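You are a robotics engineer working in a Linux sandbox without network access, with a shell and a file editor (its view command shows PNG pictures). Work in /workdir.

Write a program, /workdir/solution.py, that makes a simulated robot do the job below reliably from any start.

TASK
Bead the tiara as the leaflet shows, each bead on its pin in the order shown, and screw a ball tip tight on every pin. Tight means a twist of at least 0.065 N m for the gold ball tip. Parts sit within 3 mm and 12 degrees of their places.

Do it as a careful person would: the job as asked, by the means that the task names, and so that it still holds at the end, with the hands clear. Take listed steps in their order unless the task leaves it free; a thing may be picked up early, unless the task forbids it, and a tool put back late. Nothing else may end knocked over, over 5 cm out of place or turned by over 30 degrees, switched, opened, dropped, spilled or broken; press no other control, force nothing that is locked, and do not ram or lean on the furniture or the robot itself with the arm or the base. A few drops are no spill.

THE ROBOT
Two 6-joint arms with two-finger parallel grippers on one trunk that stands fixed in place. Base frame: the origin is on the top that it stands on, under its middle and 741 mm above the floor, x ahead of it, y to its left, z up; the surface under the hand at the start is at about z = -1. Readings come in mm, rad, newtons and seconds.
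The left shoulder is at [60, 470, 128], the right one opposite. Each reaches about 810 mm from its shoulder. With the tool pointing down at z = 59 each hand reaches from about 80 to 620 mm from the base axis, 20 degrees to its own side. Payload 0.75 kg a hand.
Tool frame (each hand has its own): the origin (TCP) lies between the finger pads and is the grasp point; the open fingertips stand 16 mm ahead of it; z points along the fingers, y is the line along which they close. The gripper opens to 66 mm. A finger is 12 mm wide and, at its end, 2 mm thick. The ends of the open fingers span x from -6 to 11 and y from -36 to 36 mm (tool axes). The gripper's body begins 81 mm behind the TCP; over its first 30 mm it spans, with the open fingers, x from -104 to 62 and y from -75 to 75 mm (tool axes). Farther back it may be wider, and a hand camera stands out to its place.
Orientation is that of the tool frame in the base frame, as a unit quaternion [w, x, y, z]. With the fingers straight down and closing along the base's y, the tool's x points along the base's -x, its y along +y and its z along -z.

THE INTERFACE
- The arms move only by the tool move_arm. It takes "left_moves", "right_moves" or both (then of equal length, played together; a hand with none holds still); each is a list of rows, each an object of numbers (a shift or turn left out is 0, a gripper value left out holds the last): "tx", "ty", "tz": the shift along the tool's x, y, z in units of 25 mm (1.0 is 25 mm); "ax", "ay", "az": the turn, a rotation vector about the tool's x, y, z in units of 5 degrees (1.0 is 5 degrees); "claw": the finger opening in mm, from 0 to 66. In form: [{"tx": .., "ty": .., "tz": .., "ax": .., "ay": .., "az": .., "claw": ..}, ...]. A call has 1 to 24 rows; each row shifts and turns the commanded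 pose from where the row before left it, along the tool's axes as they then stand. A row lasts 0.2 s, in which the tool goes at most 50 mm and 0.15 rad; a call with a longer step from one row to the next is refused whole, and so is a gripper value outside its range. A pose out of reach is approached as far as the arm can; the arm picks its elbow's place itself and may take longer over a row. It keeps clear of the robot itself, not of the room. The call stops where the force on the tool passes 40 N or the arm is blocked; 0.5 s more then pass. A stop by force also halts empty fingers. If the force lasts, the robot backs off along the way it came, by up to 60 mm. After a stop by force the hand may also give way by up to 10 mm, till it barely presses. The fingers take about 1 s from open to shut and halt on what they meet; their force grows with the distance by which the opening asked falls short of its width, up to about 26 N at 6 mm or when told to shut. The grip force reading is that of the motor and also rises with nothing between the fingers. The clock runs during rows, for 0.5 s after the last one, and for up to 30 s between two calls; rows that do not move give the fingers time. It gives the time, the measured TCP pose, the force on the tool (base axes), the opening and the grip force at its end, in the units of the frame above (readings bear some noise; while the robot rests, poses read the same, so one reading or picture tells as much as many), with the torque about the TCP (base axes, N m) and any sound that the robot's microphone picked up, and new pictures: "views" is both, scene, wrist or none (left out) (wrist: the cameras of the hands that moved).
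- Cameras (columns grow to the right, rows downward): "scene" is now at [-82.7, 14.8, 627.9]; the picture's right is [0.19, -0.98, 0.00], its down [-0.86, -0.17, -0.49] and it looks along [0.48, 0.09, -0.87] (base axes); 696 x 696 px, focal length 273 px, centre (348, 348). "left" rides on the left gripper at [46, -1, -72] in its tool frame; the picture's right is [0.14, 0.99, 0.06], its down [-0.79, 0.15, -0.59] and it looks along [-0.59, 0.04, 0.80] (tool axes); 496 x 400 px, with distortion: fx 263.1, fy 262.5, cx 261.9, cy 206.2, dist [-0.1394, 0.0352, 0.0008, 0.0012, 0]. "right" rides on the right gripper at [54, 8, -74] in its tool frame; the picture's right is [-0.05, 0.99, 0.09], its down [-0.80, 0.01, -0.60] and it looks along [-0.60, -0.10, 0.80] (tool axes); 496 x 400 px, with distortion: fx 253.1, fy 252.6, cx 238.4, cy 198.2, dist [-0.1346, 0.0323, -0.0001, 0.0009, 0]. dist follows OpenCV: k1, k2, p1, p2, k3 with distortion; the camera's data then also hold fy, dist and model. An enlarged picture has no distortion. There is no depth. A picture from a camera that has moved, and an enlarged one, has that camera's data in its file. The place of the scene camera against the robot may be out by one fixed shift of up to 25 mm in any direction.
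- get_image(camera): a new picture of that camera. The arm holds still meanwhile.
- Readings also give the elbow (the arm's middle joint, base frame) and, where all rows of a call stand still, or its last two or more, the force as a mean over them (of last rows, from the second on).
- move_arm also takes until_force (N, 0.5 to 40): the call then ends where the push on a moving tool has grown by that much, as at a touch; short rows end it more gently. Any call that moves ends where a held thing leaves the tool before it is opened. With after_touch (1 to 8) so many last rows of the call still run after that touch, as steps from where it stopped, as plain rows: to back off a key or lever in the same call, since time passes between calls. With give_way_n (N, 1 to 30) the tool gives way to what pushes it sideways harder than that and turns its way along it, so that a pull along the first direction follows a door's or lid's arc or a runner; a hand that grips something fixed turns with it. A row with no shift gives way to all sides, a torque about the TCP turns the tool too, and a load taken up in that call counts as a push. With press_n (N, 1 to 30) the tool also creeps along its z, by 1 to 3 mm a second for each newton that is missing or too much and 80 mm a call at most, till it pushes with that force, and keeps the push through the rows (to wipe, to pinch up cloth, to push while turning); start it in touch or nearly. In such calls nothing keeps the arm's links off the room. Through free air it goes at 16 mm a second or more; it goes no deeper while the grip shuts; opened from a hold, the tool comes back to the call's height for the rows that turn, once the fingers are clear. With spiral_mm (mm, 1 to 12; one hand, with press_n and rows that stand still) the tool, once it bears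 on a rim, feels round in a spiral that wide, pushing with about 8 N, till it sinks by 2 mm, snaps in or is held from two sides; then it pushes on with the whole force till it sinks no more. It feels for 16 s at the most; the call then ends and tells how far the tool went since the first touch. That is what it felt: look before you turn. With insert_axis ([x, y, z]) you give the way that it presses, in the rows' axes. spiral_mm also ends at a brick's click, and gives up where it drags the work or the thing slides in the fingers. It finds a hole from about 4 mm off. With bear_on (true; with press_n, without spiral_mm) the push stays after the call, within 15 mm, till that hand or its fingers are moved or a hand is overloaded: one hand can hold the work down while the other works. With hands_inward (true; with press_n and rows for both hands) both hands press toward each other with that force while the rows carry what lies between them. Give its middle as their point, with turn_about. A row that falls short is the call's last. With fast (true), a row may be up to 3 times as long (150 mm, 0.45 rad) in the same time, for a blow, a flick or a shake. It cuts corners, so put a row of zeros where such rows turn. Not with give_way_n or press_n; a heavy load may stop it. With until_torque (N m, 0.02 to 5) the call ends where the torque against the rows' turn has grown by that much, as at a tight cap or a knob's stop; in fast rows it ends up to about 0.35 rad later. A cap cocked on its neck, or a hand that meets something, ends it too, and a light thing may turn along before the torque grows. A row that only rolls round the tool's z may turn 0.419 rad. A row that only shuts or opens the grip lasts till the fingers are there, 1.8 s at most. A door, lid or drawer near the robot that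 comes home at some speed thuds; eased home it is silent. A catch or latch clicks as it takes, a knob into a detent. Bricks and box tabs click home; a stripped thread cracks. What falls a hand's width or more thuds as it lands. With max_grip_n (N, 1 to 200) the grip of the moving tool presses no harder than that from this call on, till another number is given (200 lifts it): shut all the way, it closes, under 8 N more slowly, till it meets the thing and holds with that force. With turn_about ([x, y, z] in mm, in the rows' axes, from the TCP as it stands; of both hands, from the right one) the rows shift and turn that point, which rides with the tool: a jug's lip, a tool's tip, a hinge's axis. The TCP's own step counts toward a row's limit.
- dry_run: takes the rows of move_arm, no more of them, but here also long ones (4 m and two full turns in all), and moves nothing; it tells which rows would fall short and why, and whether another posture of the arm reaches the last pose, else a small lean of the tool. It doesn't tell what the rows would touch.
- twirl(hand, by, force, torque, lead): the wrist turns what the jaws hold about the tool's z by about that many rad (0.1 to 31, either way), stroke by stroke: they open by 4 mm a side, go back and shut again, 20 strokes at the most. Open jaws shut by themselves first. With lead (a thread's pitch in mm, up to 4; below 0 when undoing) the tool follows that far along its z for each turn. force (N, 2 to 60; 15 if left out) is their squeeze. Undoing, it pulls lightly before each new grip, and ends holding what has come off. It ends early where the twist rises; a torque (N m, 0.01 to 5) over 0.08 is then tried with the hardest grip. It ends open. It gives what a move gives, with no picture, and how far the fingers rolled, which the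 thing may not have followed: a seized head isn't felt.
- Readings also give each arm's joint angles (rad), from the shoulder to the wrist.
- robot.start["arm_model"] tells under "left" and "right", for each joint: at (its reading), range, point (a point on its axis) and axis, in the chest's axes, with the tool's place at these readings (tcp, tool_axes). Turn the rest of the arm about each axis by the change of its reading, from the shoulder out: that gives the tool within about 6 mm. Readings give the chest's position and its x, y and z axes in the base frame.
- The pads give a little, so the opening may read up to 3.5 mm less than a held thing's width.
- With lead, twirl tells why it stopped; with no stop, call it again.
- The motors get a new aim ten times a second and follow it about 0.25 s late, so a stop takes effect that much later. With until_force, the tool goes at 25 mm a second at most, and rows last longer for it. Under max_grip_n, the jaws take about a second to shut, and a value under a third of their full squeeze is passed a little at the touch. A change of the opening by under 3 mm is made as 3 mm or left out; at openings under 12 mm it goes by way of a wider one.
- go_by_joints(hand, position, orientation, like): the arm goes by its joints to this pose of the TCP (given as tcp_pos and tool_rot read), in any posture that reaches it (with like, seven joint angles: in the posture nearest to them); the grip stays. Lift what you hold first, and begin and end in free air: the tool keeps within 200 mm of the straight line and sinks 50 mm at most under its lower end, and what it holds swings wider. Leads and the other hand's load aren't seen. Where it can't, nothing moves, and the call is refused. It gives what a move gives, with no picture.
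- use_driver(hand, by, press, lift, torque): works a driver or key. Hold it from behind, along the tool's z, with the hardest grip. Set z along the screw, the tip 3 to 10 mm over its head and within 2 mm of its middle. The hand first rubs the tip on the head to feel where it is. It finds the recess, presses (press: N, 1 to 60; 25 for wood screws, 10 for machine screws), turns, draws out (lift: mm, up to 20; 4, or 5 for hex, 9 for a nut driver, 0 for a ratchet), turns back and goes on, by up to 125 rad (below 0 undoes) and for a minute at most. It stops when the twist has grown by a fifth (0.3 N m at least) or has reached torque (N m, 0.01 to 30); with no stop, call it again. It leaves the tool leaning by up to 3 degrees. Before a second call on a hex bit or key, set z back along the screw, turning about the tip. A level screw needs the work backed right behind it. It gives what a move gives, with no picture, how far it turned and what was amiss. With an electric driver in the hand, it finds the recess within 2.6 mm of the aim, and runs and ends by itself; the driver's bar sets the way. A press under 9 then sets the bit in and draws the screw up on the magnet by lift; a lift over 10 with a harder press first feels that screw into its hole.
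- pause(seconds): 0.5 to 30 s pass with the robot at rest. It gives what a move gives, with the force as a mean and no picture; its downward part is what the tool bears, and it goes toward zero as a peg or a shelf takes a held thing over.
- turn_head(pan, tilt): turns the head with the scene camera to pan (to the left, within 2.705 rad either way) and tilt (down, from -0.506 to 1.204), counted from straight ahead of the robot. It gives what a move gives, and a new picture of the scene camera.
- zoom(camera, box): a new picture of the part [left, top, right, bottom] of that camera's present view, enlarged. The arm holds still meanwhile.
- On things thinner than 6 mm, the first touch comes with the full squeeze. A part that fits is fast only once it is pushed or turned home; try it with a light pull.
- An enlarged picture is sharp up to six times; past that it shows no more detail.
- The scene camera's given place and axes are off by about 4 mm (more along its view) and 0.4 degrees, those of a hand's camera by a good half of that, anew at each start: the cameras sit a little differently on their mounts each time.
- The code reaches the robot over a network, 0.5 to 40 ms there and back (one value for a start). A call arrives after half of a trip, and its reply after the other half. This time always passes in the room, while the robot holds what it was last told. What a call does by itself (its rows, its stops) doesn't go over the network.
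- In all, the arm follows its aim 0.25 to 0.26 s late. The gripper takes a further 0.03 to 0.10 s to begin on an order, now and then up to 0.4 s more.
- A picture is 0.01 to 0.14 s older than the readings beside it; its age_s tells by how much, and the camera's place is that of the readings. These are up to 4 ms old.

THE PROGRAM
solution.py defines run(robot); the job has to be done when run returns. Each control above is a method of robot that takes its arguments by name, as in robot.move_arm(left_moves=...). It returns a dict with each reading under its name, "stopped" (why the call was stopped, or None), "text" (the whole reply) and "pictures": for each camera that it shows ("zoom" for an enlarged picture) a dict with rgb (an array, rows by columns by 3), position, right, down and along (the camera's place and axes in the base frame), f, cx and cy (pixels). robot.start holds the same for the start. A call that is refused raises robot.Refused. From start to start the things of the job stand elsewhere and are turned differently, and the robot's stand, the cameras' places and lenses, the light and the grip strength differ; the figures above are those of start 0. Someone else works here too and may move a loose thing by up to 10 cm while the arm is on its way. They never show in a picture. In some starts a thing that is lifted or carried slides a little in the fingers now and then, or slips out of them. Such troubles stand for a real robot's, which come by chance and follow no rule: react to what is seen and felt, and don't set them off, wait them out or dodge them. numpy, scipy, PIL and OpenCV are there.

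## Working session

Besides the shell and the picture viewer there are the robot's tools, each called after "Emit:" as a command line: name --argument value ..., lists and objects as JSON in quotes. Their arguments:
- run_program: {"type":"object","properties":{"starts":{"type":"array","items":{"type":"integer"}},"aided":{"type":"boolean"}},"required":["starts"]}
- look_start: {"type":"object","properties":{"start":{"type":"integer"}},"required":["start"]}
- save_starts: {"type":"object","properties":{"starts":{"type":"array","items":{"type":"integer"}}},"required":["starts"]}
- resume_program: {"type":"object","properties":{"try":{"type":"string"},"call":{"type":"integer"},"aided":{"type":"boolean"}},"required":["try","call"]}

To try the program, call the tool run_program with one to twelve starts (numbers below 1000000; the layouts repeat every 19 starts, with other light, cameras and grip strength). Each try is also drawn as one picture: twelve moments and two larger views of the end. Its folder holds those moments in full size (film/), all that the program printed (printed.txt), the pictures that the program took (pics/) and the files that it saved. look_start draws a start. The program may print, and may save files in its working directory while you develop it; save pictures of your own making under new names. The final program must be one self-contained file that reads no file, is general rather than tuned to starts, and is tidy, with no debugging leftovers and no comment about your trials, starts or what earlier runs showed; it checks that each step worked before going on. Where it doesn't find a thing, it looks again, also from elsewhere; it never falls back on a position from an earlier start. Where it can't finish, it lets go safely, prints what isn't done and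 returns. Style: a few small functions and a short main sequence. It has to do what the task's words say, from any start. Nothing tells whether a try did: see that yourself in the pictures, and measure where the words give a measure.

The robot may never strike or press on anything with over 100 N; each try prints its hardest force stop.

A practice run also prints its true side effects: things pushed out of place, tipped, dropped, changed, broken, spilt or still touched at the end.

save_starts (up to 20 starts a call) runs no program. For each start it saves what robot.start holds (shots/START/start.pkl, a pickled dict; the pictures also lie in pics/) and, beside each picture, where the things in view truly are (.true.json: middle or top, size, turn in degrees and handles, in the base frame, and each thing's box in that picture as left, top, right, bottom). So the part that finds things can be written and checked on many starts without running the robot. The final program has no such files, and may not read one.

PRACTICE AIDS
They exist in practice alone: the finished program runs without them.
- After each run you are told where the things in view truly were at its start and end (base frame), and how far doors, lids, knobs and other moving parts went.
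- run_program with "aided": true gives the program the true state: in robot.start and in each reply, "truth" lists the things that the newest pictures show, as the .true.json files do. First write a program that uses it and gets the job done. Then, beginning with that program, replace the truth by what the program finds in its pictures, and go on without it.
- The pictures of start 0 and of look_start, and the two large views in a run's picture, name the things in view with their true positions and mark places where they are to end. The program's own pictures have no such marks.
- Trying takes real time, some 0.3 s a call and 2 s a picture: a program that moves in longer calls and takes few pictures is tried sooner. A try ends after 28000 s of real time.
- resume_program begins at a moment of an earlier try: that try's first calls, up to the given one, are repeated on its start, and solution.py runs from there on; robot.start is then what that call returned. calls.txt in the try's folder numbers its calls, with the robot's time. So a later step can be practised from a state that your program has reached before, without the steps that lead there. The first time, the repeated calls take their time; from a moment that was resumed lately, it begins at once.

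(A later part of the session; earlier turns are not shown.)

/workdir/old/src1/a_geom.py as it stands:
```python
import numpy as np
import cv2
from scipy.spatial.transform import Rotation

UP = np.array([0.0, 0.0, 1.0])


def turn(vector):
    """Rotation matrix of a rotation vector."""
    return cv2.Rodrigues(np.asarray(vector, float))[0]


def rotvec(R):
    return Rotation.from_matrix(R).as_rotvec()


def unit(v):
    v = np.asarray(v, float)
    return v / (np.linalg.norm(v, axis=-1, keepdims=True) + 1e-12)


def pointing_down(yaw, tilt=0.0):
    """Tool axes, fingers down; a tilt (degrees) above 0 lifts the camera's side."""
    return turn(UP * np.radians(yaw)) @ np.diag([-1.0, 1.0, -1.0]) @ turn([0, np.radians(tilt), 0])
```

```bash
cd /workdir && ls && wc -l src/*.py *.py && cat b.sh && cat src/a_geom.py src/b_view.py
```

```text
an2.py
an4.py
an5.py
an6.py
b.sh
cal_finger.py
cal_parts.py
cal_t2.py
cal_tiara.py
data.py
dbg.py
dev.py
e1.py
e10.py
e11.py
e2.py
e3.py
e4.py
e5.py
e6.py
e7.py
e8.py
e9.py
fit2.pkl
mont.py
old
pics
runs
shots
solution.py
src
start0
t1.py
t2.py
t3.py
t4.py
t5.py
t6.py
t7.py
t8.py
t9.py
truths.txt
x1.py
x2.py
x3.py
x4.py
xl.py
xlib.py
    84 src/a_geom.py
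   132 src/b_view.py
   189 src/c_things.py
   164 src/d_arm.py
    90 src/e_bench.py
   155 src/f_cell.py
    77 src/g_pick.py
    45 src/h_mount.py
    13 an2.py
     9 an4.py
     4 an5.py
    32 an6.py
    28 cal_finger.py
    30 cal_parts.py
    47 cal_t2.py
    40 cal_tiara.py
    32 data.py
    44 dbg.py
    23 dev.py
    18 e1.py
    17 e10.py
    14 e11.py
    14 e2.py
    15 e3.py
    35 e4.py
    16 e5.py
    31 e6.py
    18 e7.py
    15 e8.py
    24 e9.py
    16 mont.py
  1009 solution.py
     6 t1.py
    11 t2.py
    13 t3.py
    35 t4.py
    13 t5.py
     5 t6.py
    11 t7.py
    12 t8.py
    16 t9.py
    17 x1.py
    26 x2.py
    16 x3.py
    29 x4.py
    37 xl.py
    75 xlib.py
  2802 total
#!/bin/bash
cd /workdir; cat src/*.py "$@" > solution.py; python3 -c "exec(compile(open('solution.py').read(),'solution.py','exec'))" && wc -l solution.py
"""Bead the tiara as its leaflet shows and screw a ball tip tight on every pin."""
from itertools import product

import cv2
import numpy as np
from scipy.optimize import least_squares
from scipy.spatial.transform import Rotation

UP = np.array([0.0, 0.0, 1.0])


class Setback(Exception):
    """A step did not work out."""


# ---------------------------------------------------------------- geometry (mm, rad)

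def turn(vector):
    return cv2.Rodrigues(np.asarray(vector, float))[0]


def rotvec(R):
    return Rotation.from_matrix(R).as_rotvec()


def length(v):
    return np.linalg.norm(v, axis=-1)


def unit(v):
    return np.asarray(v, float) / (length(v)[..., None] + 1e-12)


def angle(a, b):
    return np.arctan2(length(np.cross(a, b)), np.dot(a, b))


def level(degrees):
    """Horizontal direction at an angle from x."""
    return np.array([np.cos(np.radians(degrees)), np.sin(np.radians(degrees)), 0.0])


def standing(axis):
    """Axes whose z is the given direction and whose y is level."""
    return turn(UP * np.arctan2(axis[1], axis[0])) @ turn([0, angle(axis, UP), 0])


def pointing_down(yaw, tilt=0.0):
    """Tool axes, fingers down (degrees); a tilt above 0 lifts the camera's side."""
    return turn(UP * np.radians(yaw)) @ np.diag([-1.0, 1.0, -1.0]) @ turn([0, np.radians(tilt), 0])


def lathe(profile, sides=32):
    """Corners of a solid of revolution about z, from its (radius, height) pairs."""
    a = np.arange(sides) * 2 * np.pi / sides
    return np.vstack([np.c_[r * np.cos(a), r * np.sin(a), np.full(sides, z)] for r, z in profile])


def block(*spans, spacing=1e3):
    """Points that fill a box."""
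    return np.array(list(product(*[np.linspace(a, b, 2 + int(abs(b - a) / spacing)) for a, b in spans])))


class Pose:
    """Place and axes of a rigid thing."""

    def __init__(self, p, R=np.eye(3)):
        self.p, self.R = np.array(p, float), R

    def __call__(self, points):
        return np.asarray(points, float) @ self.R.T + self.p

    def __mul__(self, other):
        return Pose(self(other.p), self.R @ other.R)

    def inverse(self):
        return Pose(-self.R.T @ self.p, self.R.T)

    def moved(self, shift, twist=(0, 0, 0)):
        return Pose(self.p + shift, turn(twist) @ self.R)

    @property
    def axis(self):
        return self.R[:, 2]


# ---------------------------------------------------------------- pictures

def contrast(jump, tint):
    """How well a jump in log colour suits an edge; tint weighs red, green, blue and any change."""
    return jump @ np.array(tint[:3], np.float32) + tint[3] * length(jump)


def hue(colours):
    """Red and blue against green, of a list of log colours."""
    return np.median(colours[:, ::2] - colours[:, 1:2], axis=0)


def camera_of(picture):
    return Pose(picture["position"], turn(rotvec(np.array([picture[k] for k in ("right", "down", "along")]).T)))


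def enlarge(robot, name, lens, camera, point, radius):
    """A view of what lies within a radius of a point, from a camera with the given lens and pose."""
    x, y, depth = camera.inverse()(point)
    at, (k1, k2) = np.array([x, y]) / depth, lens.get("dist", (0, 0))[:2]
    size, spread = np.array(lens["rgb"].shape[1::-1]), min(at @ at, 2.0)
    half = size / 2 / np.clip(size[1] / 2 * depth / (lens["f"] * radius), 1.02, 6)
    middle = np.clip(at * (1 + k1 * spread + k2 * spread ** 2) * lens["f"] + [lens["cx"], lens["cy"]], half, size - half)
    return View(robot.zoom(camera=name, box=np.r_[middle - half, middle + half].tolist())["pictures"]["zoom"], camera)


class View:
    """A picture without distortion, and the pose of its camera."""

    def __init__(self, picture, camera):
        self.camera, self.f, self.centre = camera, picture["f"], np.array([picture["cx"], picture["cy"]]) - 0.5
        self.log = cv2.GaussianBlur(np.log(picture["rgb"].astype(np.float32) + 15), (0, 0), 0.8)
        self.hidden = np.zeros(self.log.shape[:2], np.uint8)

    def project(self, points):
        c = (points - self.camera.p) @ self.camera.R
        return c[..., :2] / np.maximum(c[..., 2:], 1.0) * self.f + self.centre

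    def at_height(self, pixel, z):
        ray = self.camera.R @ np.r_[(pixel - self.centre) / self.f, 1.0]
        return self.camera.p + ray * (z - self.camera.p[2]) / min(ray[2], -1e-3)

    def px_per_mm(self, point):
        return self.f / max((point - self.camera.p) @ self.camera.axis, 1.0)

    def sample(self, image, pixels):
        flat = pixels.astype(np.float32).reshape(len(pixels), -1, 2)
        out = cv2.remap(image, flat[..., 0], flat[..., 1], cv2.INTER_LINEAR, borderMode=cv2.BORDER_REPLICATE)
        return out.reshape(pixels.shape[:-1] + image.shape[2:])

    def shows(self, pixels, margin=2):
        return ((pixels > margin) & (pixels < np.array(self.hidden.shape[::-1]) - 1 - margin)).all(-1)

    def cover(self, mask, solid):
        hull = cv2.convexHull(np.clip(self.project(solid), -9000, 9000).astype(np.float32))
        cv2.fillConvexPoly(mask, np.round(hull * 8).astype(np.int32), 255, shift=3)

    def hide(self, solids):
        """Mark convex solids as blocking the sight."""
        mask = np.zeros_like(self.hidden)
        for solid in solids:
            self.cover(mask, solid)
        self.hidden |= cv2.dilate(mask, np.ones((5, 5), np.uint8))

    def outline(self, solids, covers=()):
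        """Points on the free silhouette of convex solids, with their outward normals in the picture."""
        mask, points, normals = self.hidden.copy(), [], []
        for solid in [*solids, *covers]:
            self.cover(mask, solid)
        for solid in solids:
            pixels = self.project(solid)
            ring = cv2.convexHull(pixels.astype(np.float32), returnPoints=False)[:, 0]
            ring = np.r_[ring, ring[0]]
            sides = np.diff(pixels[ring], axis=0)
            run = np.r_[0, np.cumsum(length(sides))]
            count = int(np.clip(run[-1] / 4, 12, 160))
            at = (np.arange(count) + 0.5) * run[-1] / count
            points.append(np.array([np.interp(at, run, solid[ring, k]) for k in range(3)]).T)
            normals.append(unit(sides[np.searchsorted(run, at) - 1][:, ::-1] * [1, -1]))
        points, normals = np.vstack(points), np.vstack(normals)
        pixels = self.project(points)
        free = self.shows(pixels) & (self.sample(mask, pixels + 2.5 * normals) == 0)
        return points[free], normals[free]

    def edges(self, pixels, normals, reach, tint):
        """For each outline point the offset of the best edge along its normal, and that edge's strength."""
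        steps = np.arange(-np.ceil(reach) - 2, np.ceil(reach) + 2.5, 0.5)
        colours = self.sample(self.log, pixels[:, None] + normals[:, None] * steps[:, None])
        strength, steps = np.maximum(contrast(colours[:, :-4] - colours[:, 4:], tint), 0), steps[2:-2]
        peak = (strength[:, 1:-1] >= strength[:, :-2]) & (strength[:, 1:-1] >= strength[:, 2:])
        liking = np.sqrt(strength[:, 1:-1]) * peak * np.exp(-0.5 * (steps[1:-1] / reach) ** 2)
        best, each = liking.argmax(1) + 1, np.arange(len(pixels))
        a, b, c = (strength[each, best + k] for k in (-1, 0, 1))
        return steps[best] + 0.25 * np.clip((a - c) / (a - 2 * b + c - 1e-6), -1, 1), b * (liking.max(1) > 0)

    def fit(self, thing, pose, reaches, doubt):
        """Move a thing's pose till its outline lies on edges; also tells the share of it that does.

        reaches are search widths in px; doubt is how far the pose may be out along and about its own axes.
        """
        axes = np.kron(np.eye(2), pose.R)
        total, stiffness, share = np.zeros(6), axes / np.square(doubt) @ axes.T, 0.0
        for reach in reaches:
            points, normals = thing.outline(self, pose)
            if len(points) < 10:
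                return pose, 0.0
            miss, strength = self.edges(self.project(points), normals, reach, thing.tint)
            c = self.camera.inverse()(points)
            slope = np.c_[normals, -(normals * c[:, :2]).sum(1) / c[:, 2]] * (self.f / c[:, 2:]) @ self.camera.R.T
            J, step = np.c_[slope, np.cross(points - pose.p, slope)], np.zeros(6)
            trust = strength ** 2 / (strength ** 2 + 0.05 ** 2)
            for width in (reach, reach / 2, reach / 3):
                weight = trust / (1 + ((miss - J @ step) / width) ** 2) ** 2 / (2 + reach) ** 2
                step = np.linalg.solve(J.T @ (J * weight[:, None]) + stiffness, J.T @ (weight * miss) - stiffness @ total)
            pose, total = pose.moved(step[:3], step[3:]), total + step
            share = np.mean(trust * np.exp(-0.5 * ((miss - J @ step) / (0.45 * reach)) ** 2))
        return pose, share

    def align(self, thing, pose, reach, plane=np.eye(3)[:2]):
        """Shift a thing's pose in a plane, by up to reach mm, to where its outline matches best."""
        points, normals = thing.outline(self, pose)
        if len(points) < 10:
            return pose
        scale, thin = self.px_per_mm(pose.p), slice(None, None, len(points) // 200 + 1)
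        stride = max(1.0, reach * scale / 35)
        smooth, span = cv2.GaussianBlur(self.log, (0, 0), 0.6 * stride), np.arange(-reach, reach, stride / scale)
        shifts = np.array(list(product(span, span))) @ plane
        at, across = self.project(points[thin, None] + shifts), normals[thin, None] * stride
        jump = self.sample(smooth, at - across) - self.sample(smooth, at + across)
        return pose.moved(shifts[(np.tanh(contrast(jump, thing.tint) / 0.25) * self.shows(at)).sum(0).argmax()])
```

```bash
cd /workdir && cat src/c_things.py src/d_arm.py
```

```text
# ---------------------------------------------------------------- shapes of the things

GOLD = (0.6, 0.3, -0.9, 0.15)
THREAD_START = 2.8  # how far a pin's end goes into a ball tip before the thread takes


def barrel(height, *radii):
    """Profile of a bead, from its radii between the middle and an end."""
    half = list(zip(radii, np.array([0, 0.4, 0.7, 0.9, 1]) * height / 2))
    return half + [(r, -z) for r, z in half[1:]]


# For each kind of part: its profile about its middle, the tint of its edge, and its looks (red and blue against green, shine).
KINDS = {
    "purple bead": (barrel(19.1, 11, 10.6, 9.4, 7.8, 6.7), (0.2, -0.7, 0.5, 0.25), (0.55, 0.67, 0.25)),
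    "red bead": (barrel(16.1, 9, 8.6, 7.6, 6.3, 5.3), (0.7, -0.5, -0.2, 0.25), (1.09, 0.07, 0.42)),
    "white bead": (barrel(13.1, 7.65, 7.35, 6.7, 5.6, 4.5), (0.0, 0.1, 0.5, 0.7), (0.04, -0.07, 0.07)),
    "blue bead": (barrel(19.2, 7, 6.9, 6.55, 6.1, 5.45), (-0.7, 0.1, 0.6, 0.2), (-0.74, 0.37, 0.08)),
    "green bead": (barrel(16.1, 9, 8.6, 7.6, 6.3, 5.3), (-0.5, 0.7, -0.2, 0.25), (-0.67, -0.52, 0.32)),
    "yellow bead": (barrel(13.1, 7.65, 7.35, 6.7, 5.6, 4.5), GOLD, (0.23, -1.16, 0.44)),
    "ball tip": ([(4.5, -7.7), (6.3, -5.2), (7, -2.8), (7, 1.8), (6.3, 4.4), (4.1, 6.8), (1.5, 7.7)], GOLD, (0.27, -0.72, 0.63)),
}


class Kind:
    """Shape of a bead or of a ball tip at the size of the kit."""

    def __init__(self, name, size):
        profile, self.tint, self.looks = KINDS[name]
        self.name, self.is_bead, self.solid = name, name.endswith("bead"), lathe(profile) * size
        self.radius, self.height = self.solid[:, 0].max(), np.ptp(self.solid[:, 2])
        self.reach, self.bore = max(self.radius, self.height / 2), (3.2 if self.is_bead else 2.2) * size

    def rim(self, view, pose, radius):
        """A circle round the hole that faces the camera, if one does."""
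        facing = unit(view.camera.p - pose.p) @ pose.axis
        if (abs(facing) if self.is_bead else -facing) > 0.3:
            return pose(lathe([(radius * self.bore, np.sign(facing) * self.height / 2)], 24))

    def outline(self, view, pose):
        points, normals = view.outline([pose(self.solid)])
        rim = self.rim(view, pose, 1)
        if rim is None:
            return points, normals
        rim, outward = view.outline([rim])
        return np.vstack([points, rim]), np.vstack([normals, -outward])

    def hole_shows(self, view, pose):
        """Above 0 where the hole is seen as dark as it should be at this pose, below 0 where it is missing."""
        if self.rim(view, pose, 1) is None:
            return 0.0
        hole, face = (view.sample(view.log, view.project(self.rim(view, pose, radius))[None]).max(2) for radius in (0.6, 1.3))
        return np.tanh(np.median(face - hole) / 0.3) - 0.4

    def rests(self):
        """The directions in which its axis may point when it lies loose."""
        leans = np.radians([70, 90] if self.is_bead else [83, 106])
        lying = [level(a) * np.sin(lean) + UP * np.cos(lean) for lean in leans for a in range(0, 360, 15)]
        return [UP] + (lying[:36] if self.is_bead else lying + [-UP])

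    def spots(self, view, point, grey):
        """Strength and pixel of each place where the kind shows; point is one at about that distance."""
        scale, ring, rim = view.px_per_mm(point), lathe([(1, 0)], 16)[:, :2], 20
        small = cv2.GaussianBlur(cv2.resize(view.log, None, fx=1 / scale, fy=1 / scale, interpolation=cv2.INTER_AREA), (0, 0), 0.7)
        padded, (rows, columns) = np.pad(small, ((rim, rim), (rim, rim), (0, 0)), "edge"), small.shape[:2]
        inside, outside = ([padded[y:y + rows, x:x + columns] for x, y in np.round(ring * radius + rim).astype(int)]
                           for radius in (0.65 * self.radius, 1.3 * self.reach + 1.5))
        jumps = np.sort([contrast(a - b, self.tint) for a, b in zip(inside, outside)], axis=0)
        score, dim = cv2.GaussianBlur(jumps[2:8].mean(0), (0, 0), 1.2), np.median(small.max(2)) - 0.1
        for y, x in np.argwhere((score == cv2.dilate(score, np.ones((15, 15)))) & (score > 0.2)):
            pixel = (np.array([x, y]) + 0.5) * scale - 0.5
            colours = view.sample(view.log, pixel + np.multiply.outer([0, 0.15, 0.3, 0.45, 0.6, 0.7], ring) * self.radius * scale)
            body = colours[3:].reshape(-1, 3)
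            looks = np.r_[hue(body) - grey, 0.4 * (colours[:5, :, 2].max() - np.median(body[:, 2]))]
            nearest = min(KINDS, key=lambda name: length(looks - KINDS[name][2]))
            near_enough = length(looks - self.looks) < 0.15 + 0.35 * length(self.looks)
            if nearest == self.name and near_enough and (nearest != "white bead" or np.median(body) > dim):
                if view.shows(pixel, 0.5 * self.radius * scale) and not view.hidden[int(pixel[1]), int(pixel[0])]:
                    yield score[y, x], pixel


class Part:
    """A loose part, and the close views that have been taken of it where it lies."""

    def __init__(self, kind, point):
        self.kind, self.pose, self.rays, self.votes, self.failures = kind, Pose(point), [], 0.0, 0

    def learn(self, view, pixel):
        """Improve the pose by a close view in which the part shows at about the given pixel."""
        start, rests = view.at_height(pixel, self.pose.p[2]), self.kind.rests()
        start = view.align(self.kind, Pose(start, self.pose.R), 4, view.camera.R.T[:2]).p
        reaches = view.px_per_mm(start) * np.array([2, 1.5, 1, 0.7, 0.5, 0.4])
        fits = [view.fit(self.kind, Pose(start, standing(axis)), reaches, [6, 6, 6, 0.02, 0.02, 0.02]) for axis in rests]
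        self.votes = self.votes + np.array([share + 0.3 * self.kind.hole_shows(view, pose) for pose, share in fits]) + 0.04 * (np.array(rests)[:, 2] > 0.9)
        pose, share = view.fit(self.kind, fits[self.votes.argmax()][0], reaches[-3:], [6, 6, 6, 0.05, 0.05, 0.05])
        ray = unit(pose.p - view.camera.p)
        self.rays.append((np.eye(3) - np.outer(ray, ray) * 0.99, pose.p))
        self.pose = Pose(np.linalg.solve(sum(w for w, _ in self.rays), sum(w @ p for w, p in self.rays)), standing(pose.axis))
        if self.votes.argmax() == 0:
            self.pose.R = np.eye(3)
        return share


class Pin:
    """A pin of the tiara and the kinds that are on it, from the band up."""

    def __init__(self, name, bearing, top):
        self.name, self.foot, self.top, self.stack = name, -68 * level(-bearing) + UP * 18.5, top, []


class Tiara:
    """The band with its pins, held round a disc in the middle of the board."""

    tint = GOLD

    def __init__(self):
        self.size, self.pose = 1.0, Pose([290, 15, 5])
        self.pins = [Pin(*pin) for pin in (("left outer", 68.1, 42.2), ("left inner", 33.9, 52.6), ("centre", 0, 91.5),
                                           ("right inner", -33.9, 52.6), ("right outer", -68.1, 42.2))]

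    def end(self, pin):
        return self.pose(np.r_[pin.foot[:2], pin.top] * self.size)

    def seat(self, pin, place, kind=None):
        """Where the middle of the part at a place up a pin belongs."""
        kind = kind or pin.stack[place]
        if kind.is_bead:
            return self.pose(pin.foot * self.size) + UP * (sum(below.height for below in pin.stack[:place]) + kind.height / 2)
        return self.end(pin) + UP * (kind.height / 2 - THREAD_START * self.size)

    def worn(self):
        """Solids a little larger than the parts on the pins."""
        return [kind.solid * 1.1 + self.seat(pin, i) for pin in self.pins for i, kind in enumerate(pin.stack)]

    def grey(self, view, pose):
        """The hue of the board round the band."""
        pixels = view.project(pose(lathe([(85, 0), (95, 0)]) * self.size))
        return hue(view.sample(view.log, pixels[view.shows(pixels) & (view.sample(view.hidden, pixels) == 0)]))

    def outline(self, view, pose):
        eye, solids = pose.inverse()(view.camera.p) / self.size, []
        for pin in self.pins:
            rise = pin.top - pin.foot[2]
            solids += [lathe([(4.7, 0), (4.7, -3.8)], 20) + pin.foot, lathe([(1.55, 0), (1.55, rise - 2), (0.7, rise)], 12) + pin.foot]
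        for start in range(-120, 120, 8):
            wall = [(70.2, 0)] if eye @ -level(start + 4) > 70 else []
            solids.append(np.array([-r * level(a) + UP * z for a in (start, start + 8) for r, z in [(65.8, 14.6), (70.2, 14.6)] + wall]))
        return view.outline([pose(solid * self.size) for solid in solids], [(pose * self.pose.inverse())(solid) for solid in self.worn()])


class Leaflet:
    """The leaning card behind the board; its pose is that of the middle of its foot."""

    tint = (0.0, 0.1, 0.4, 0.3)
    half_width, height, lean = 210, 260, 0.577

    def __init__(self):
        self.pose, corners = Pose([500, 0, 0]), block((0, 0), (-self.half_width, self.half_width), (0, self.height))
        self.solid = corners + np.outer(corners[:, 2], [self.lean, 0, 0])

    def outline(self, view, pose):
        return view.outline([pose(self.solid)])


class Fingers:
    """The two fingers at an opening, in the tool's axes."""

    tint = (-0.33, -0.33, -0.33, 0.1)
    END = np.array([[8.2, 0, 15], [8.2, 1.7, 15], [-1.6, 0, 15], [-1.6, 1.7, 15]])
    ROOT = np.array([[15.4, 3, -20], [15.4, 16.5, -20], [-13.5, 3.1, -20], [-13.5, 16.5, -20]])

    def __init__(self, opening):
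        self.opening = opening

    def both(self, points):
        return [(points + [0, self.opening / 2, 0]) * [1, side, 1] for side in (1, -1)]

    def cut(self, z):
        return self.END + (self.ROOT - self.END) * (15 - z) / 35

    def solids(self):
        return self.both(np.vstack([self.END, self.cut(-55)])) + self.both(block((-24, 32), (5, 45), (-36, -55)))

    def outline(self, view, pose):
        points, normals = view.outline([pose(solid) for solid in self.both(np.vstack([self.END, self.ROOT]))])
        near_end = pose.inverse()(points)[:, 2] > -12
        return points[near_end], normals[near_end]


# ---------------------------------------------------------------- the arms

SIX = [0, 1, 3, 4, 5, 6]


class Chain:
    """Kinematics of one arm whose joints read short by the given offsets."""

    def __init__(self, start, side, offsets=0.0):
        model, chest = start["arm_model"][side], UP * start["chest position"][2]
        self.at, self.limits = np.array(model["at"])[SIX] - offsets, np.array(model["range"])[SIX]
        self.points, self.axes = np.array(model["point"])[SIX] + chest, unit(np.array(model["axis"])[SIX])
        self.tool = Pose(model["tcp"] + chest, turn(rotvec(np.array(model["tool_axes"]).T)))
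        self.shoulder = self.points[1]

    def forward(self, q):
        """The tool's pose and its Jacobian."""
        R, shift, axes, points = np.eye(3), np.zeros(3), [], []
        for axis, point, change in zip(self.axes, self.points, q - self.at):
            axes.append(R @ axis)
            points.append(R @ point + shift)
            R = R @ turn(axis * change)
            shift = points[-1] - R @ point
        tool, axes = Pose(shift, R) * self.tool, np.array(axes)
        return tool, np.vstack([np.cross(axes, tool.p - np.array(points)).T, axes.T])

    def pose(self, q):
        return self.forward(q)[0]

    def inverse(self, goal):
        """Joint angles for a pose of the tool, or None where it lies out of easy reach."""
        wrist, home = goal.p - goal.axis * length(self.tool.p - self.points[4]) - self.shoulder, self.points[4] - self.shoulder
        if not 200 < length(wrist) < 592:
            return None
        swing = (np.arctan2(wrist[1], wrist[0]) - np.arctan2(home[1], home[0])) * self.axes[0, 2]
        q = np.array([self.at[0] + swing, 0.2, 1.4, 0.0, 1.5, 0.0])
        between = self.pose(q).R.T @ goal.R
        q[5] = np.arctan2(between[1, 0] - between[0, 1], between[0, 0] + between[1, 1]) * np.sign(self.axes[5] @ self.tool.axis)
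        for _ in range(25):
            tool, J = self.forward(q)
            step = np.linalg.solve(J, np.r_[goal.p - tool.p, rotvec(goal.R @ tool.R.T)])
            q += step * min(1, 0.4 / (abs(step).max() + 1e-12))
            if abs(step).max() < 1e-4:
                q[5] = (q[5] + np.pi) % (2 * np.pi) - np.pi
                inside = (q > self.limits[:, 0] + 0.07).all() and (q < self.limits[:, 1] - 0.07).all()
                return q if inside and q[4] > 0.4 and abs(q[3]) < 1.6 else None
        return None


class Arm:
    """One arm with its hand and camera; it moves along joint paths and allows for the joints' friction."""

    def __init__(self, robot, side):
        self.robot, self.side, self.lens = robot, side, robot.start["pictures"][side]
        self.nominal = self.chain = Chain(robot.start, side)
        self.read(robot.start)
        self.lag, self.eye = np.zeros(6), self.tool.inverse() * camera_of(self.lens)
        self.held, self.grey, outward = None, np.zeros(2), 1 if side == "left" else -1
        self.park, self.waypoint = (self.nominal.inverse(Pose([230, y * outward, 170], pointing_down(0))) for y in (430, 200))

    @property
    def tool(self):
        return self.chain.pose(self.q)

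    def cloud(self, opening, laden=False):
        """Points on the hand in the tool's axes, and the margin that each needs."""
        fingers, across = Fingers(opening), np.linspace(0, 1, 3)[:, None, None]
        sections = np.array([fingers.cut(z) for z in range(15, -40, -5)])
        sections = (sections[:, :2].reshape(-1, 3) * across + sections[:, 2:].reshape(-1, 3) * (1 - across)).reshape(-1, 3)
        points = np.vstack([*fingers.both(sections), *fingers.both(block((-24, 32), (4, 28), (-36, -62), spacing=20)),
                            block((-24, 27), (-76, 76), (-64, -100), spacing=20), block((-104, -45), (-25, 25), (-86, -145), spacing=26),
                            self.eye(block((-14, 14), (-14, 14), (-28, 2), spacing=16)), block((-36, 36), (-36, 36), (-115, -235), spacing=40)])
        if laden and self.held:
            points = np.vstack([points, self.held.pose(self.held.kind.solid[::4])])
        return points, 0.5 + 0.07 * np.maximum(15 - points[:, 2], 0)

    def raised(self, q, rise):
        """Joint angles with the whole arm swung up at the shoulder, so that the hand rises by about that much."""
        tool, J = self.chain.forward(q)
        return q + np.eye(6)[1] * rise * np.sign(J[2, 1]) / max(abs(J[2, 1]), 250)

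    def read(self, reply):
        """Take the joint angles that agree best with all readings of a reply."""
        q = np.array(reply[self.side + "_joint angles"])[SIX]
        tool, J = self.nominal.forward(q)
        axes = Rotation.from_quat(np.roll(reply[self.side + "_tool_rot"], -1)).as_matrix()
        weight = 1 / np.repeat([0.15, 0.001], 3)
        miss = np.r_[reply[self.side + "_tcp_pos"] - tool.p, rotvec(axes @ tool.R.T)] * weight
        self.q = q + np.linalg.lstsq(np.vstack([J * weight[:, None], np.eye(6) / 0.0006]), np.r_[miss, np.zeros(6)], rcond=None)[0]
        self.opening, self.reply = reply[self.side + "_gripper_width"], reply

    def slack(self, q):
        """By how much the command has to lead each joint: its sag and its friction."""
        reach = length((self.nominal.pose(q).p - self.nominal.shoulder)[:2])
        return np.array([0, 15 - 0.062 * reach, 0, 0, 0, 0]) / 1e3, np.array([1.2, 2.5 + 0.023 * reach, 6.5, 3.5, 2.5, 2]) / 1e3

    def rows(self, a, b, speed):
        """Rows of move_arm that take the command from joint angles a to b."""
        for count in range(1, 200):
            poses = [self.nominal.pose(q) for q in np.linspace(a, b, count + 1)]
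            steps = [before.inverse() * after for before, after in zip(poses, poses[1:])]
            steps = np.array([np.r_[step.p / 25, np.degrees(rotvec(step.R)) / 5] for step in steps])
            if length(steps[:, :3]).max() * 25 < speed * 0.2 and length(steps[:, 3:]).max() < 1.6:
                break
        return [dict(zip(("tx", "ty", "tz", "ax", "ay", "az"), step.tolist())) for step in steps]

    def play(self, rows, **options):
        for i in range(0, len(rows), 24):
            self.read(self.robot.move_arm(**{self.side + "_moves": rows[i:i + 24]}, **options))
            if self.reply["stopped"]:
                self.lag = np.zeros(6)
                raise Setback(f"the {self.side} arm was stopped: {self.reply['stopped']}")

    def follow(self, path, speed=200, opening=None, touching=False):
        """Move through a list of joint angles; the fingers go to the given opening meanwhile."""
        before = last = self.q
        aim, lag, rows = self.q + self.lag, self.lag, []
        for goal in path:
            sag, friction = self.slack(goal)
            way = np.where(abs(goal - last) > 8e-4, np.sign(goal - last), 0)
            lag = np.where(way != 0, sag + way * friction, lag)
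            if speed < 100:
                rows, aim = rows + self.rows(aim, last + lag, 200), last + lag
            rows += self.rows(aim, goal + lag, speed)
            aim, before, last = goal + lag, last, goal
        if opening is not None:
            rows[0]["claw"] = float(opening)
        self.play(rows + [{}])
        self.lag = aim - self.q
        if not touching:
            likely = np.where((self.q - before) * way > 0.003, lag, np.clip(self.lag, sag - friction, sag + friction))
            self.lag += (likely - self.lag) * (0.5 if speed < 100 else 0.9)

    def glide(self, goal, speed=50, **options):
        """Move the tool straight to a pose nearby."""
        now = self.tool
        twist, count = rotvec(goal.R @ now.R.T), 1 + int(length(goal.p - now.p) / 40)
        path = [self.chain.inverse(now.moved((goal.p - now.p) * t, twist * t)) for t in np.arange(1, count + 1) / count]
        if any(q is None or abs(q[5] - self.q[5]) > np.pi for q in path):
            raise Setback(f"a pose is out of the {self.side} arm's reach")
        self.follow(path, speed, **options)

    def rise(self, height):
        self.glide(self.tool.moved(UP * height))

    def roll(self, by, about, **options):
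        """Turn the hand about a line along the tool's z through a point; tells whether the twist stopped it."""
        count, aim = 1 + int(abs(by) / 0.25), self.q + self.lag
        spin = turn(UP * by / count)
        row = dict(zip(("tx", "ty", "tz", "az"), [*((about - spin @ about) / 25).tolist(), float(np.degrees(by / count) / 5)]))
        self.read(self.robot.move_arm(**{self.side + "_moves": [row] * count + [{}]}, **options))
        self.lag[5] = -np.sign(by) * self.slack(self.q)[1][5]
        return self.reply["stopped"]

    def grip(self, opening, **options):
        self.play([{"claw": float(opening)}, {}], **options)

    def look(self, point, radius):
        """A view of what lies round a point, with the fingers marked as hiding."""
        view = enlarge(self.robot, self.side, self.lens, self.tool * self.eye, point, radius)
        view.hide(self.tool(solid) for solid in Fingers(self.opening).solids())
        return view
```

```bash
cd /workdir && cat src/e_bench.py src/f_cell.py
```

```text
# ---------------------------------------------------------------- the bench and ways through it

class Bench:
    """What stands on the table, and where a hand may go among it."""

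    PEGS = np.array(list(product((-101, -41, 19), (-236, -181, -126, 126, 181, 236), [4])))
    CLIPS = np.array([-68 * level(131), -68 * level(-131)]) + UP * 19
    MOUNTS = np.array([[0, 0, 50, 60], [60, 470, 170, 100], [60, -470, 170, 100]])

    def __init__(self):
        self.tiara, self.leaflet, self.loose = Tiara(), Leaflet(), []
        self.board = self.tiara.pose

    def slabs(self, points):
        """For table, board, disc and band: how far points lie outside each, and how far above it."""
        x, y, z = np.moveaxis(self.board.inverse()(points) / self.tiara.size, -1, 0)
        r = np.hypot(x, y)
        outside = [r * 0 - 1e3, np.maximum(abs(x + 26) - 120, abs(y) - 280), r - 66, np.maximum(abs(r - 68) - 2.5, x - 48)]
        return np.array(outside) * self.tiara.size, np.array([z + 11.5, z, z - 12, z - 15]) * self.tiara.size

    def floor(self, point):
        """The point under a point on which a thing would come to rest."""
        outside, above = self.slabs(point)
        return point - UP * above[:3][outside[:3] < 0].min()

    def is_open(self, point):
        """Whether a loose part can lie at a point: not on the robot's own mounts, nor in the band."""
        in_band = self.slabs(point)[0][3] < 4
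        return point[0] > -20 and not in_band and (length(self.MOUNTS[:, :2] - point[:2]) > self.MOUNTS[:, 3]).all()

    def columns(self, but):
        """Top middle and radius of each upright round obstacle."""
        tiara, size = self.tiara, self.tiara.size
        found = [[*top, 1.5] for top in self.board(self.PEGS * size)] + [[*top, 9] for top in self.board(self.CLIPS * size)]
        found += [[*part.pose.p + UP * part.kind.reach, part.kind.reach + 1] for part in self.loose if part is not but]
        for pin in tiara.pins:
            found += [[*tiara.pose(pin.foot * size), 5]] + [[*tiara.end(pin), 4]] * (pin is not but)
            found += [[*tiara.seat(pin, i) + UP * kind.height * 0.4, kind.radius] for i, kind in enumerate(pin.stack) if pin is not but]
        return np.vstack([found, self.MOUNTS])

    def gaps(self, points, columns):
        """The distance of each point from each obstacle."""
        outside, above = self.slabs(points)
        x, y, z = self.leaflet.pose.inverse()(points).T
        card = np.maximum.reduce([(z * Leaflet.lean - x) * 0.86 - 4, abs(y) - Leaflet.half_width - 4, z - Leaflet.height - 4])
        lamp, wall = length(np.c_[x - 60, y - 350, z - 300]) - 100, 170 - x
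        pole = np.hypot(points[:, 0] + 0.13 * points[:, 2], points[:, 1]) - 42
        near = columns[length(columns[:, :2] - points[:, :2].mean(0)) < 220 + columns[:, 3]]
        beside = np.hypot(points[:, 0] - near[:, :1], points[:, 1] - near[:, 1:2]) - near[:, 3:]
        return np.vstack([np.maximum(outside, above), card, lamp, wall, pole, np.maximum(beside, points[:, 2] - near[:, 2:3])])

    def room(self, arm, pose):
        cloud, margin = arm.cloud(arm.opening)
        return (self.gaps(pose(cloud), self.columns(None)) - margin).min()

    def stances(self, arm, site, tilt, point, opening, but=None, rise=20):
        """Cost and pose of each way to have a site at a point of the tool, tilted against the site's axis; best first."""
        (cloud, margin), columns, found = arm.cloud(opening), self.columns(but), []
        for spin in range(0, 360, 15):
            R = site.R @ pointing_down(spin, tilt)
            pose = Pose(site.p - R @ point, R)
            if pose.axis[2] > -0.45 or abs(R[2, 1]) > 0.3:
                continue
            gaps = (self.gaps(pose(cloud), columns) - margin).min(1)
            q = arm.chain.inverse(pose) if gaps.min() > 0 else None
            if q is not None and arm.chain.inverse(pose.moved(UP * rise)) is not None:
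                strain = 0.1 * q[5] ** 2 + 0.3 * q[3] ** 2 + 3 * np.exp(-3 * q[2]) + 10 * abs(R[2, 1])
                found.append((3 * np.exp(-gaps / 5).sum() + strain, pose))
        return sorted(found, key=lambda way: way[0])

    def is_clear(self, arm, path):
        """Whether the hand keeps clear along a list of joint angles, by more the farther it is from both ends."""
        (cloud, margin), columns = arm.cloud(arm.opening, laden=True), self.columns(None)
        steps = [q for a, b in zip(path, path[1:]) for q in np.linspace(a, b, 2 + int(abs(b - a).max() / 0.03))]
        hands = [arm.chain.pose(q)(cloud) for q in steps]
        gaps = np.array([(self.gaps(hand, columns) - margin).min() for hand in hands])
        out, back = (np.array([length(hand - hands[end]).mean() for hand in hands]) for end in (0, -1))
        return (gaps >= np.minimum.reduce([out * 0.2 + min(gaps[0], 2) - 2, back * 0.2 + min(gaps[-1], 2) - 2, out * 0 + 10])).all()

    def route(self, arm, start, goal, detour=True):
        """Joint angles that lead to a goal, as low over the table as is safe."""
        for rises in sorted(product((0, 25, 55, 100, 160), repeat=2), key=sum):
            path = [arm.raised(start, rises[0]), arm.raised(goal, rises[1]), goal]
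            if self.is_clear(arm, [start] + path):
                return path
        if not detour:
            raise Setback(f"there is no free way for the {arm.side} arm")
        return self.route(arm, start, arm.waypoint, False) + self.route(arm, arm.waypoint, goal, False)


# ---------------------------------------------------------------- finding things and getting the arms true

def best(fits):
    return max(fits, key=lambda fit: fit[1])


class Cell:
    """The robot at its bench."""

    def __init__(self, robot):
        self.robot, self.bench, self.arms = robot, Bench(), [Arm(robot, side) for side in ("left", "right")]
        self.tiara, self.lens, self.head, self.grey = self.bench.tiara, None, None, np.zeros(2)

    def park(self, arms):
        for arm in arms:
            if abs(arm.q - arm.park).max() > 0.05:
                arm.follow(self.bench.route(arm, arm.q, arm.park))

    def go(self, arm, pose, opening=None):
        """Take a tool to a pose in free air, with the other arm out of the way."""
        goal = arm.chain.inverse(pose)
        if goal is None:
            raise Setback(f"a pose is out of the {arm.side} arm's reach")
        self.park(other for other in self.arms if other is not arm)
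        arm.follow(self.bench.route(arm, arm.q, goal), opening=opening)

    def overlook(self, point, radius):
        return enlarge(self.robot, "scene", self.lens, self.head, np.array(point, float), radius)

    def find_kit(self, pan=0.0):
        """Find tiara and leaflet from the head; gives the view that shows them."""
        self.lens = self.robot.turn_head(pan=pan, tilt=1.1)["pictures"]["scene"]
        self.head = camera_of(self.lens)
        view, tiara = self.overlook([400, 15, 60], 380), self.tiara
        starts = [view.align(tiara, Pose([290, 15, z]), 170) for z in (-40, 5, 50)]
        pose, share = best(view.fit(tiara, view.align(tiara, start.moved(0, UP * yaw), 12), [4, 4, 3, 2, 2], [20, 20, 20, 0.005, 0.005, 0.05])
                           for start in starts for yaw in (-0.1, 0, 0.1))
        if share < 0.55:
            raise Setback("the tiara is not seen")
        self.grey, tiara.pose = tiara.grey(view, pose), Pose(view.at_height(view.project(pose.p), 5), pose.R)
        self.bench.board = tiara.pose
        self.find_leaflet(view)
        return view

    def find_leaflet(self, view):
        leaflet, near = self.bench.leaflet, self.tiara.pose * Pose([150, -10, -9])
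        starts = [view.align(leaflet, near.moved(UP * z, UP * yaw), 90) for z in (-15, 15) for yaw in (-0.12, -0.04, 0.04, 0.12)]
        pose, share = best(view.fit(leaflet, start, [12, 8, 6, 4, 3, 2], [30, 30, 15, 0.005, 0.01, 0.1]) for start in starts)
        leaflet.pose = Pose(view.at_height(view.project(pose.p), near.p[2]), pose.R) if share > 0.55 else near * Pose([-40, 0, 0])

    def true_eye(self, arm):
        """Find where a hand's camera sits, from the sight of its open fingers."""
        view = enlarge(self.robot, arm.side, arm.lens, arm.eye, np.array([3.0, 0, 0]), 45)
        pose, share = view.fit(Fingers(arm.opening), Pose([0, 0, 0]), [12, 12, 8, 6, 4, 3, 2], [3, 3, 3, 0.001, 0.001, 0.001])
        if share > 0.6:
            arm.eye = pose.inverse() * arm.eye
        return share > 0.6

    def sight_tiara(self, arm, doubt):
        """The tiara's pose per unit of size in the axes of a hand's camera, or None; doubt is in mm."""
        tiara = self.tiara
        view = arm.look(tiara.pose([-15, 0, 20]), 100 + doubt)
        starts = [view.align(tiara, tiara.pose.moved(UP * z * doubt), 10 + 1.5 * doubt) for z in (-0.5, 0, 0.5)]
        pose, share = best(view.fit(tiara, view.align(tiara, start.moved(0, UP * yaw * (doubt + 20)), 6), [6, 6, 4, 4, 3, 2, 2], [15] * 3 + [0.06] * 3)
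                           for start in starts for yaw in (-0.002, 0, 0.002))
        if share > 0.55:
            arm.grey, seen = tiara.grey(view, pose), view.camera.inverse() * pose
            return Pose(seen.p / tiara.size, seen.R)

    def solve(self, sightings, near):
        """Find the tiara's pose and size and each joint's offset, so that all sightings agree."""
        def unpack(x):
            return Pose(x[:3], turn(UP * x[3])), x[4], dict(zip(self.arms, x[5:].reshape(2, 6)))

        def misses(x):
            pose, size, offsets = unpack(x)
            told = [arm.nominal.pose(q + offsets[arm]) * arm.eye * Pose(seen.p * size, seen.R) for arm, q, seen in sightings]
            return np.r_[(x - prior) / doubt, np.ravel([np.r_[(t([-30, 0, 20]) - pose([-30, 0, 20])) / 0.6, rotvec(t.R @ pose.R.T) / 0.006] for t in told])]

        prior = np.r_[near.p, rotvec(near.R)[2], 1, np.zeros(12)]
        doubt = np.r_[25, 25, 10, 0.015, 0.05, np.radians([0.8, 0.8, 0.8, 3, 2, 5] * 2)]
        rough = least_squares(misses, prior, x_scale=doubt, loss="soft_l1", f_scale=2, max_nfev=30)
        self.tiara.pose, self.tiara.size, offsets = unpack(least_squares(misses, rough.x, x_scale=doubt, loss="cauchy", f_scale=3, max_nfev=15).x)
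        self.bench.board = self.tiara.pose
        for arm in self.arms:
            arm.chain = Chain(self.robot.start, arm.side, offsets[arm])

    def viewpoints(self, arm):
        """Poses from which a hand sees the tiara, each as unlike the earlier ones as can be."""
        poses = []
        for gap, lean, tilt, yaw in product((190, 140), (0, -0.35, 0.35), (0, -15, 15, -30, 30), range(0, 360, 30)):
            R = pointing_down(yaw, tilt) @ turn([lean, 0, 0])
            poses.append(Pose(self.tiara.pose([-15, 0, 20]) - R @ [-25, 0, gap], R))
        poses = [(pose, arm.chain.inverse(pose.moved(pose.axis * -10))) for pose in poses if self.bench.room(arm, pose) > 25]
        poses = [(pose, q * [3, 3, 3, 1, 1, 0.5]) for pose, q in poses if q is not None and abs(q[5]) < 2.6]
        apart = np.full(len(poses), np.inf)
        for _ in range(min(len(poses), 14)):
            pose, q = poses[apart.argmax()]
            apart = np.minimum(apart, [length(other - q) for _, other in poses])
            yield pose

    def calibrate(self):
        """Look at the tiara from many sides with both hands, to learn where the hands truly are."""
        sightings, near = [], self.tiara.pose
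        for arm in self.arms:
            count, eye_found = 0, self.true_eye(arm)
            for pose in self.viewpoints(arm):
                if count < 8 and arm.chain.inverse(pose) is not None:
                    self.go(arm, pose)
                    eye_found, seen = eye_found or self.true_eye(arm), self.sight_tiara(arm, 40 / (1 + 2 * count))
                    if seen:
                        sightings, count = sightings + [(arm, arm.q, seen)], count + 1
                        self.solve(sightings, near)
            if count < 4:
                raise Setback(f"the {arm.side} hand does not see the tiara well enough")

    def get_ready(self):
        """Find the kit, true up hands and head on the tiara, and find the loose parts."""
        for arm in self.arms:
            arm.follow([arm.park], opening=66)
        view = self.find_kit()
        self.calibrate()
        self.true_head(view)
        self.survey()

    def true_head(self, view):
        tiara = self.tiara
        starts = [view.align(tiara, tiara.pose.moved(view.camera.axis * depth), 40) for depth in (-25, 0, 25)]
        pose, _ = best(view.fit(tiara, start, [4, 4, 3, 2, 2], [20, 20, 20, 0.003, 0.003, 0.01]) for start in starts)
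        view.camera = self.head = self.head.moved(tiara.pose.p - pose.p)
        self.find_leaflet(view)
        self.kinds = {name: Kind(name, tiara.size) for name in KINDS}

    def parts_in(self, view, point, grey, kinds):
        """Strength, pixel and likely place of each loose part that a view shows."""
        view.hide([self.bench.leaflet.pose(self.bench.leaflet.solid), *self.tiara.worn()])
        for kind in kinds:
            for strength, pixel in kind.spots(view, point, grey):
                above = view.at_height(pixel, self.tiara.pose.p[2] + kind.radius)
                place = view.at_height(pixel, self.bench.floor(above)[2] + kind.radius)
                if self.bench.is_open(place):
                    yield strength, pixel, Part(kind, place)

    def survey(self):
        """Find the loose parts from the head."""
        self.park(self.arms)
        found = []
        for point in product((110, 360), (-280, 10, 300), [0]):
            found += self.parts_in(self.overlook(point, 165), np.array(point), self.grey, self.kinds.values())
        self.bench.loose = []
        for _, _, part in sorted(found, key=lambda seen: -seen[0]):
            if all(length(part.pose.p - other.pose.p) > 11 for other in self.bench.loose):
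                self.bench.loose.append(part)
```

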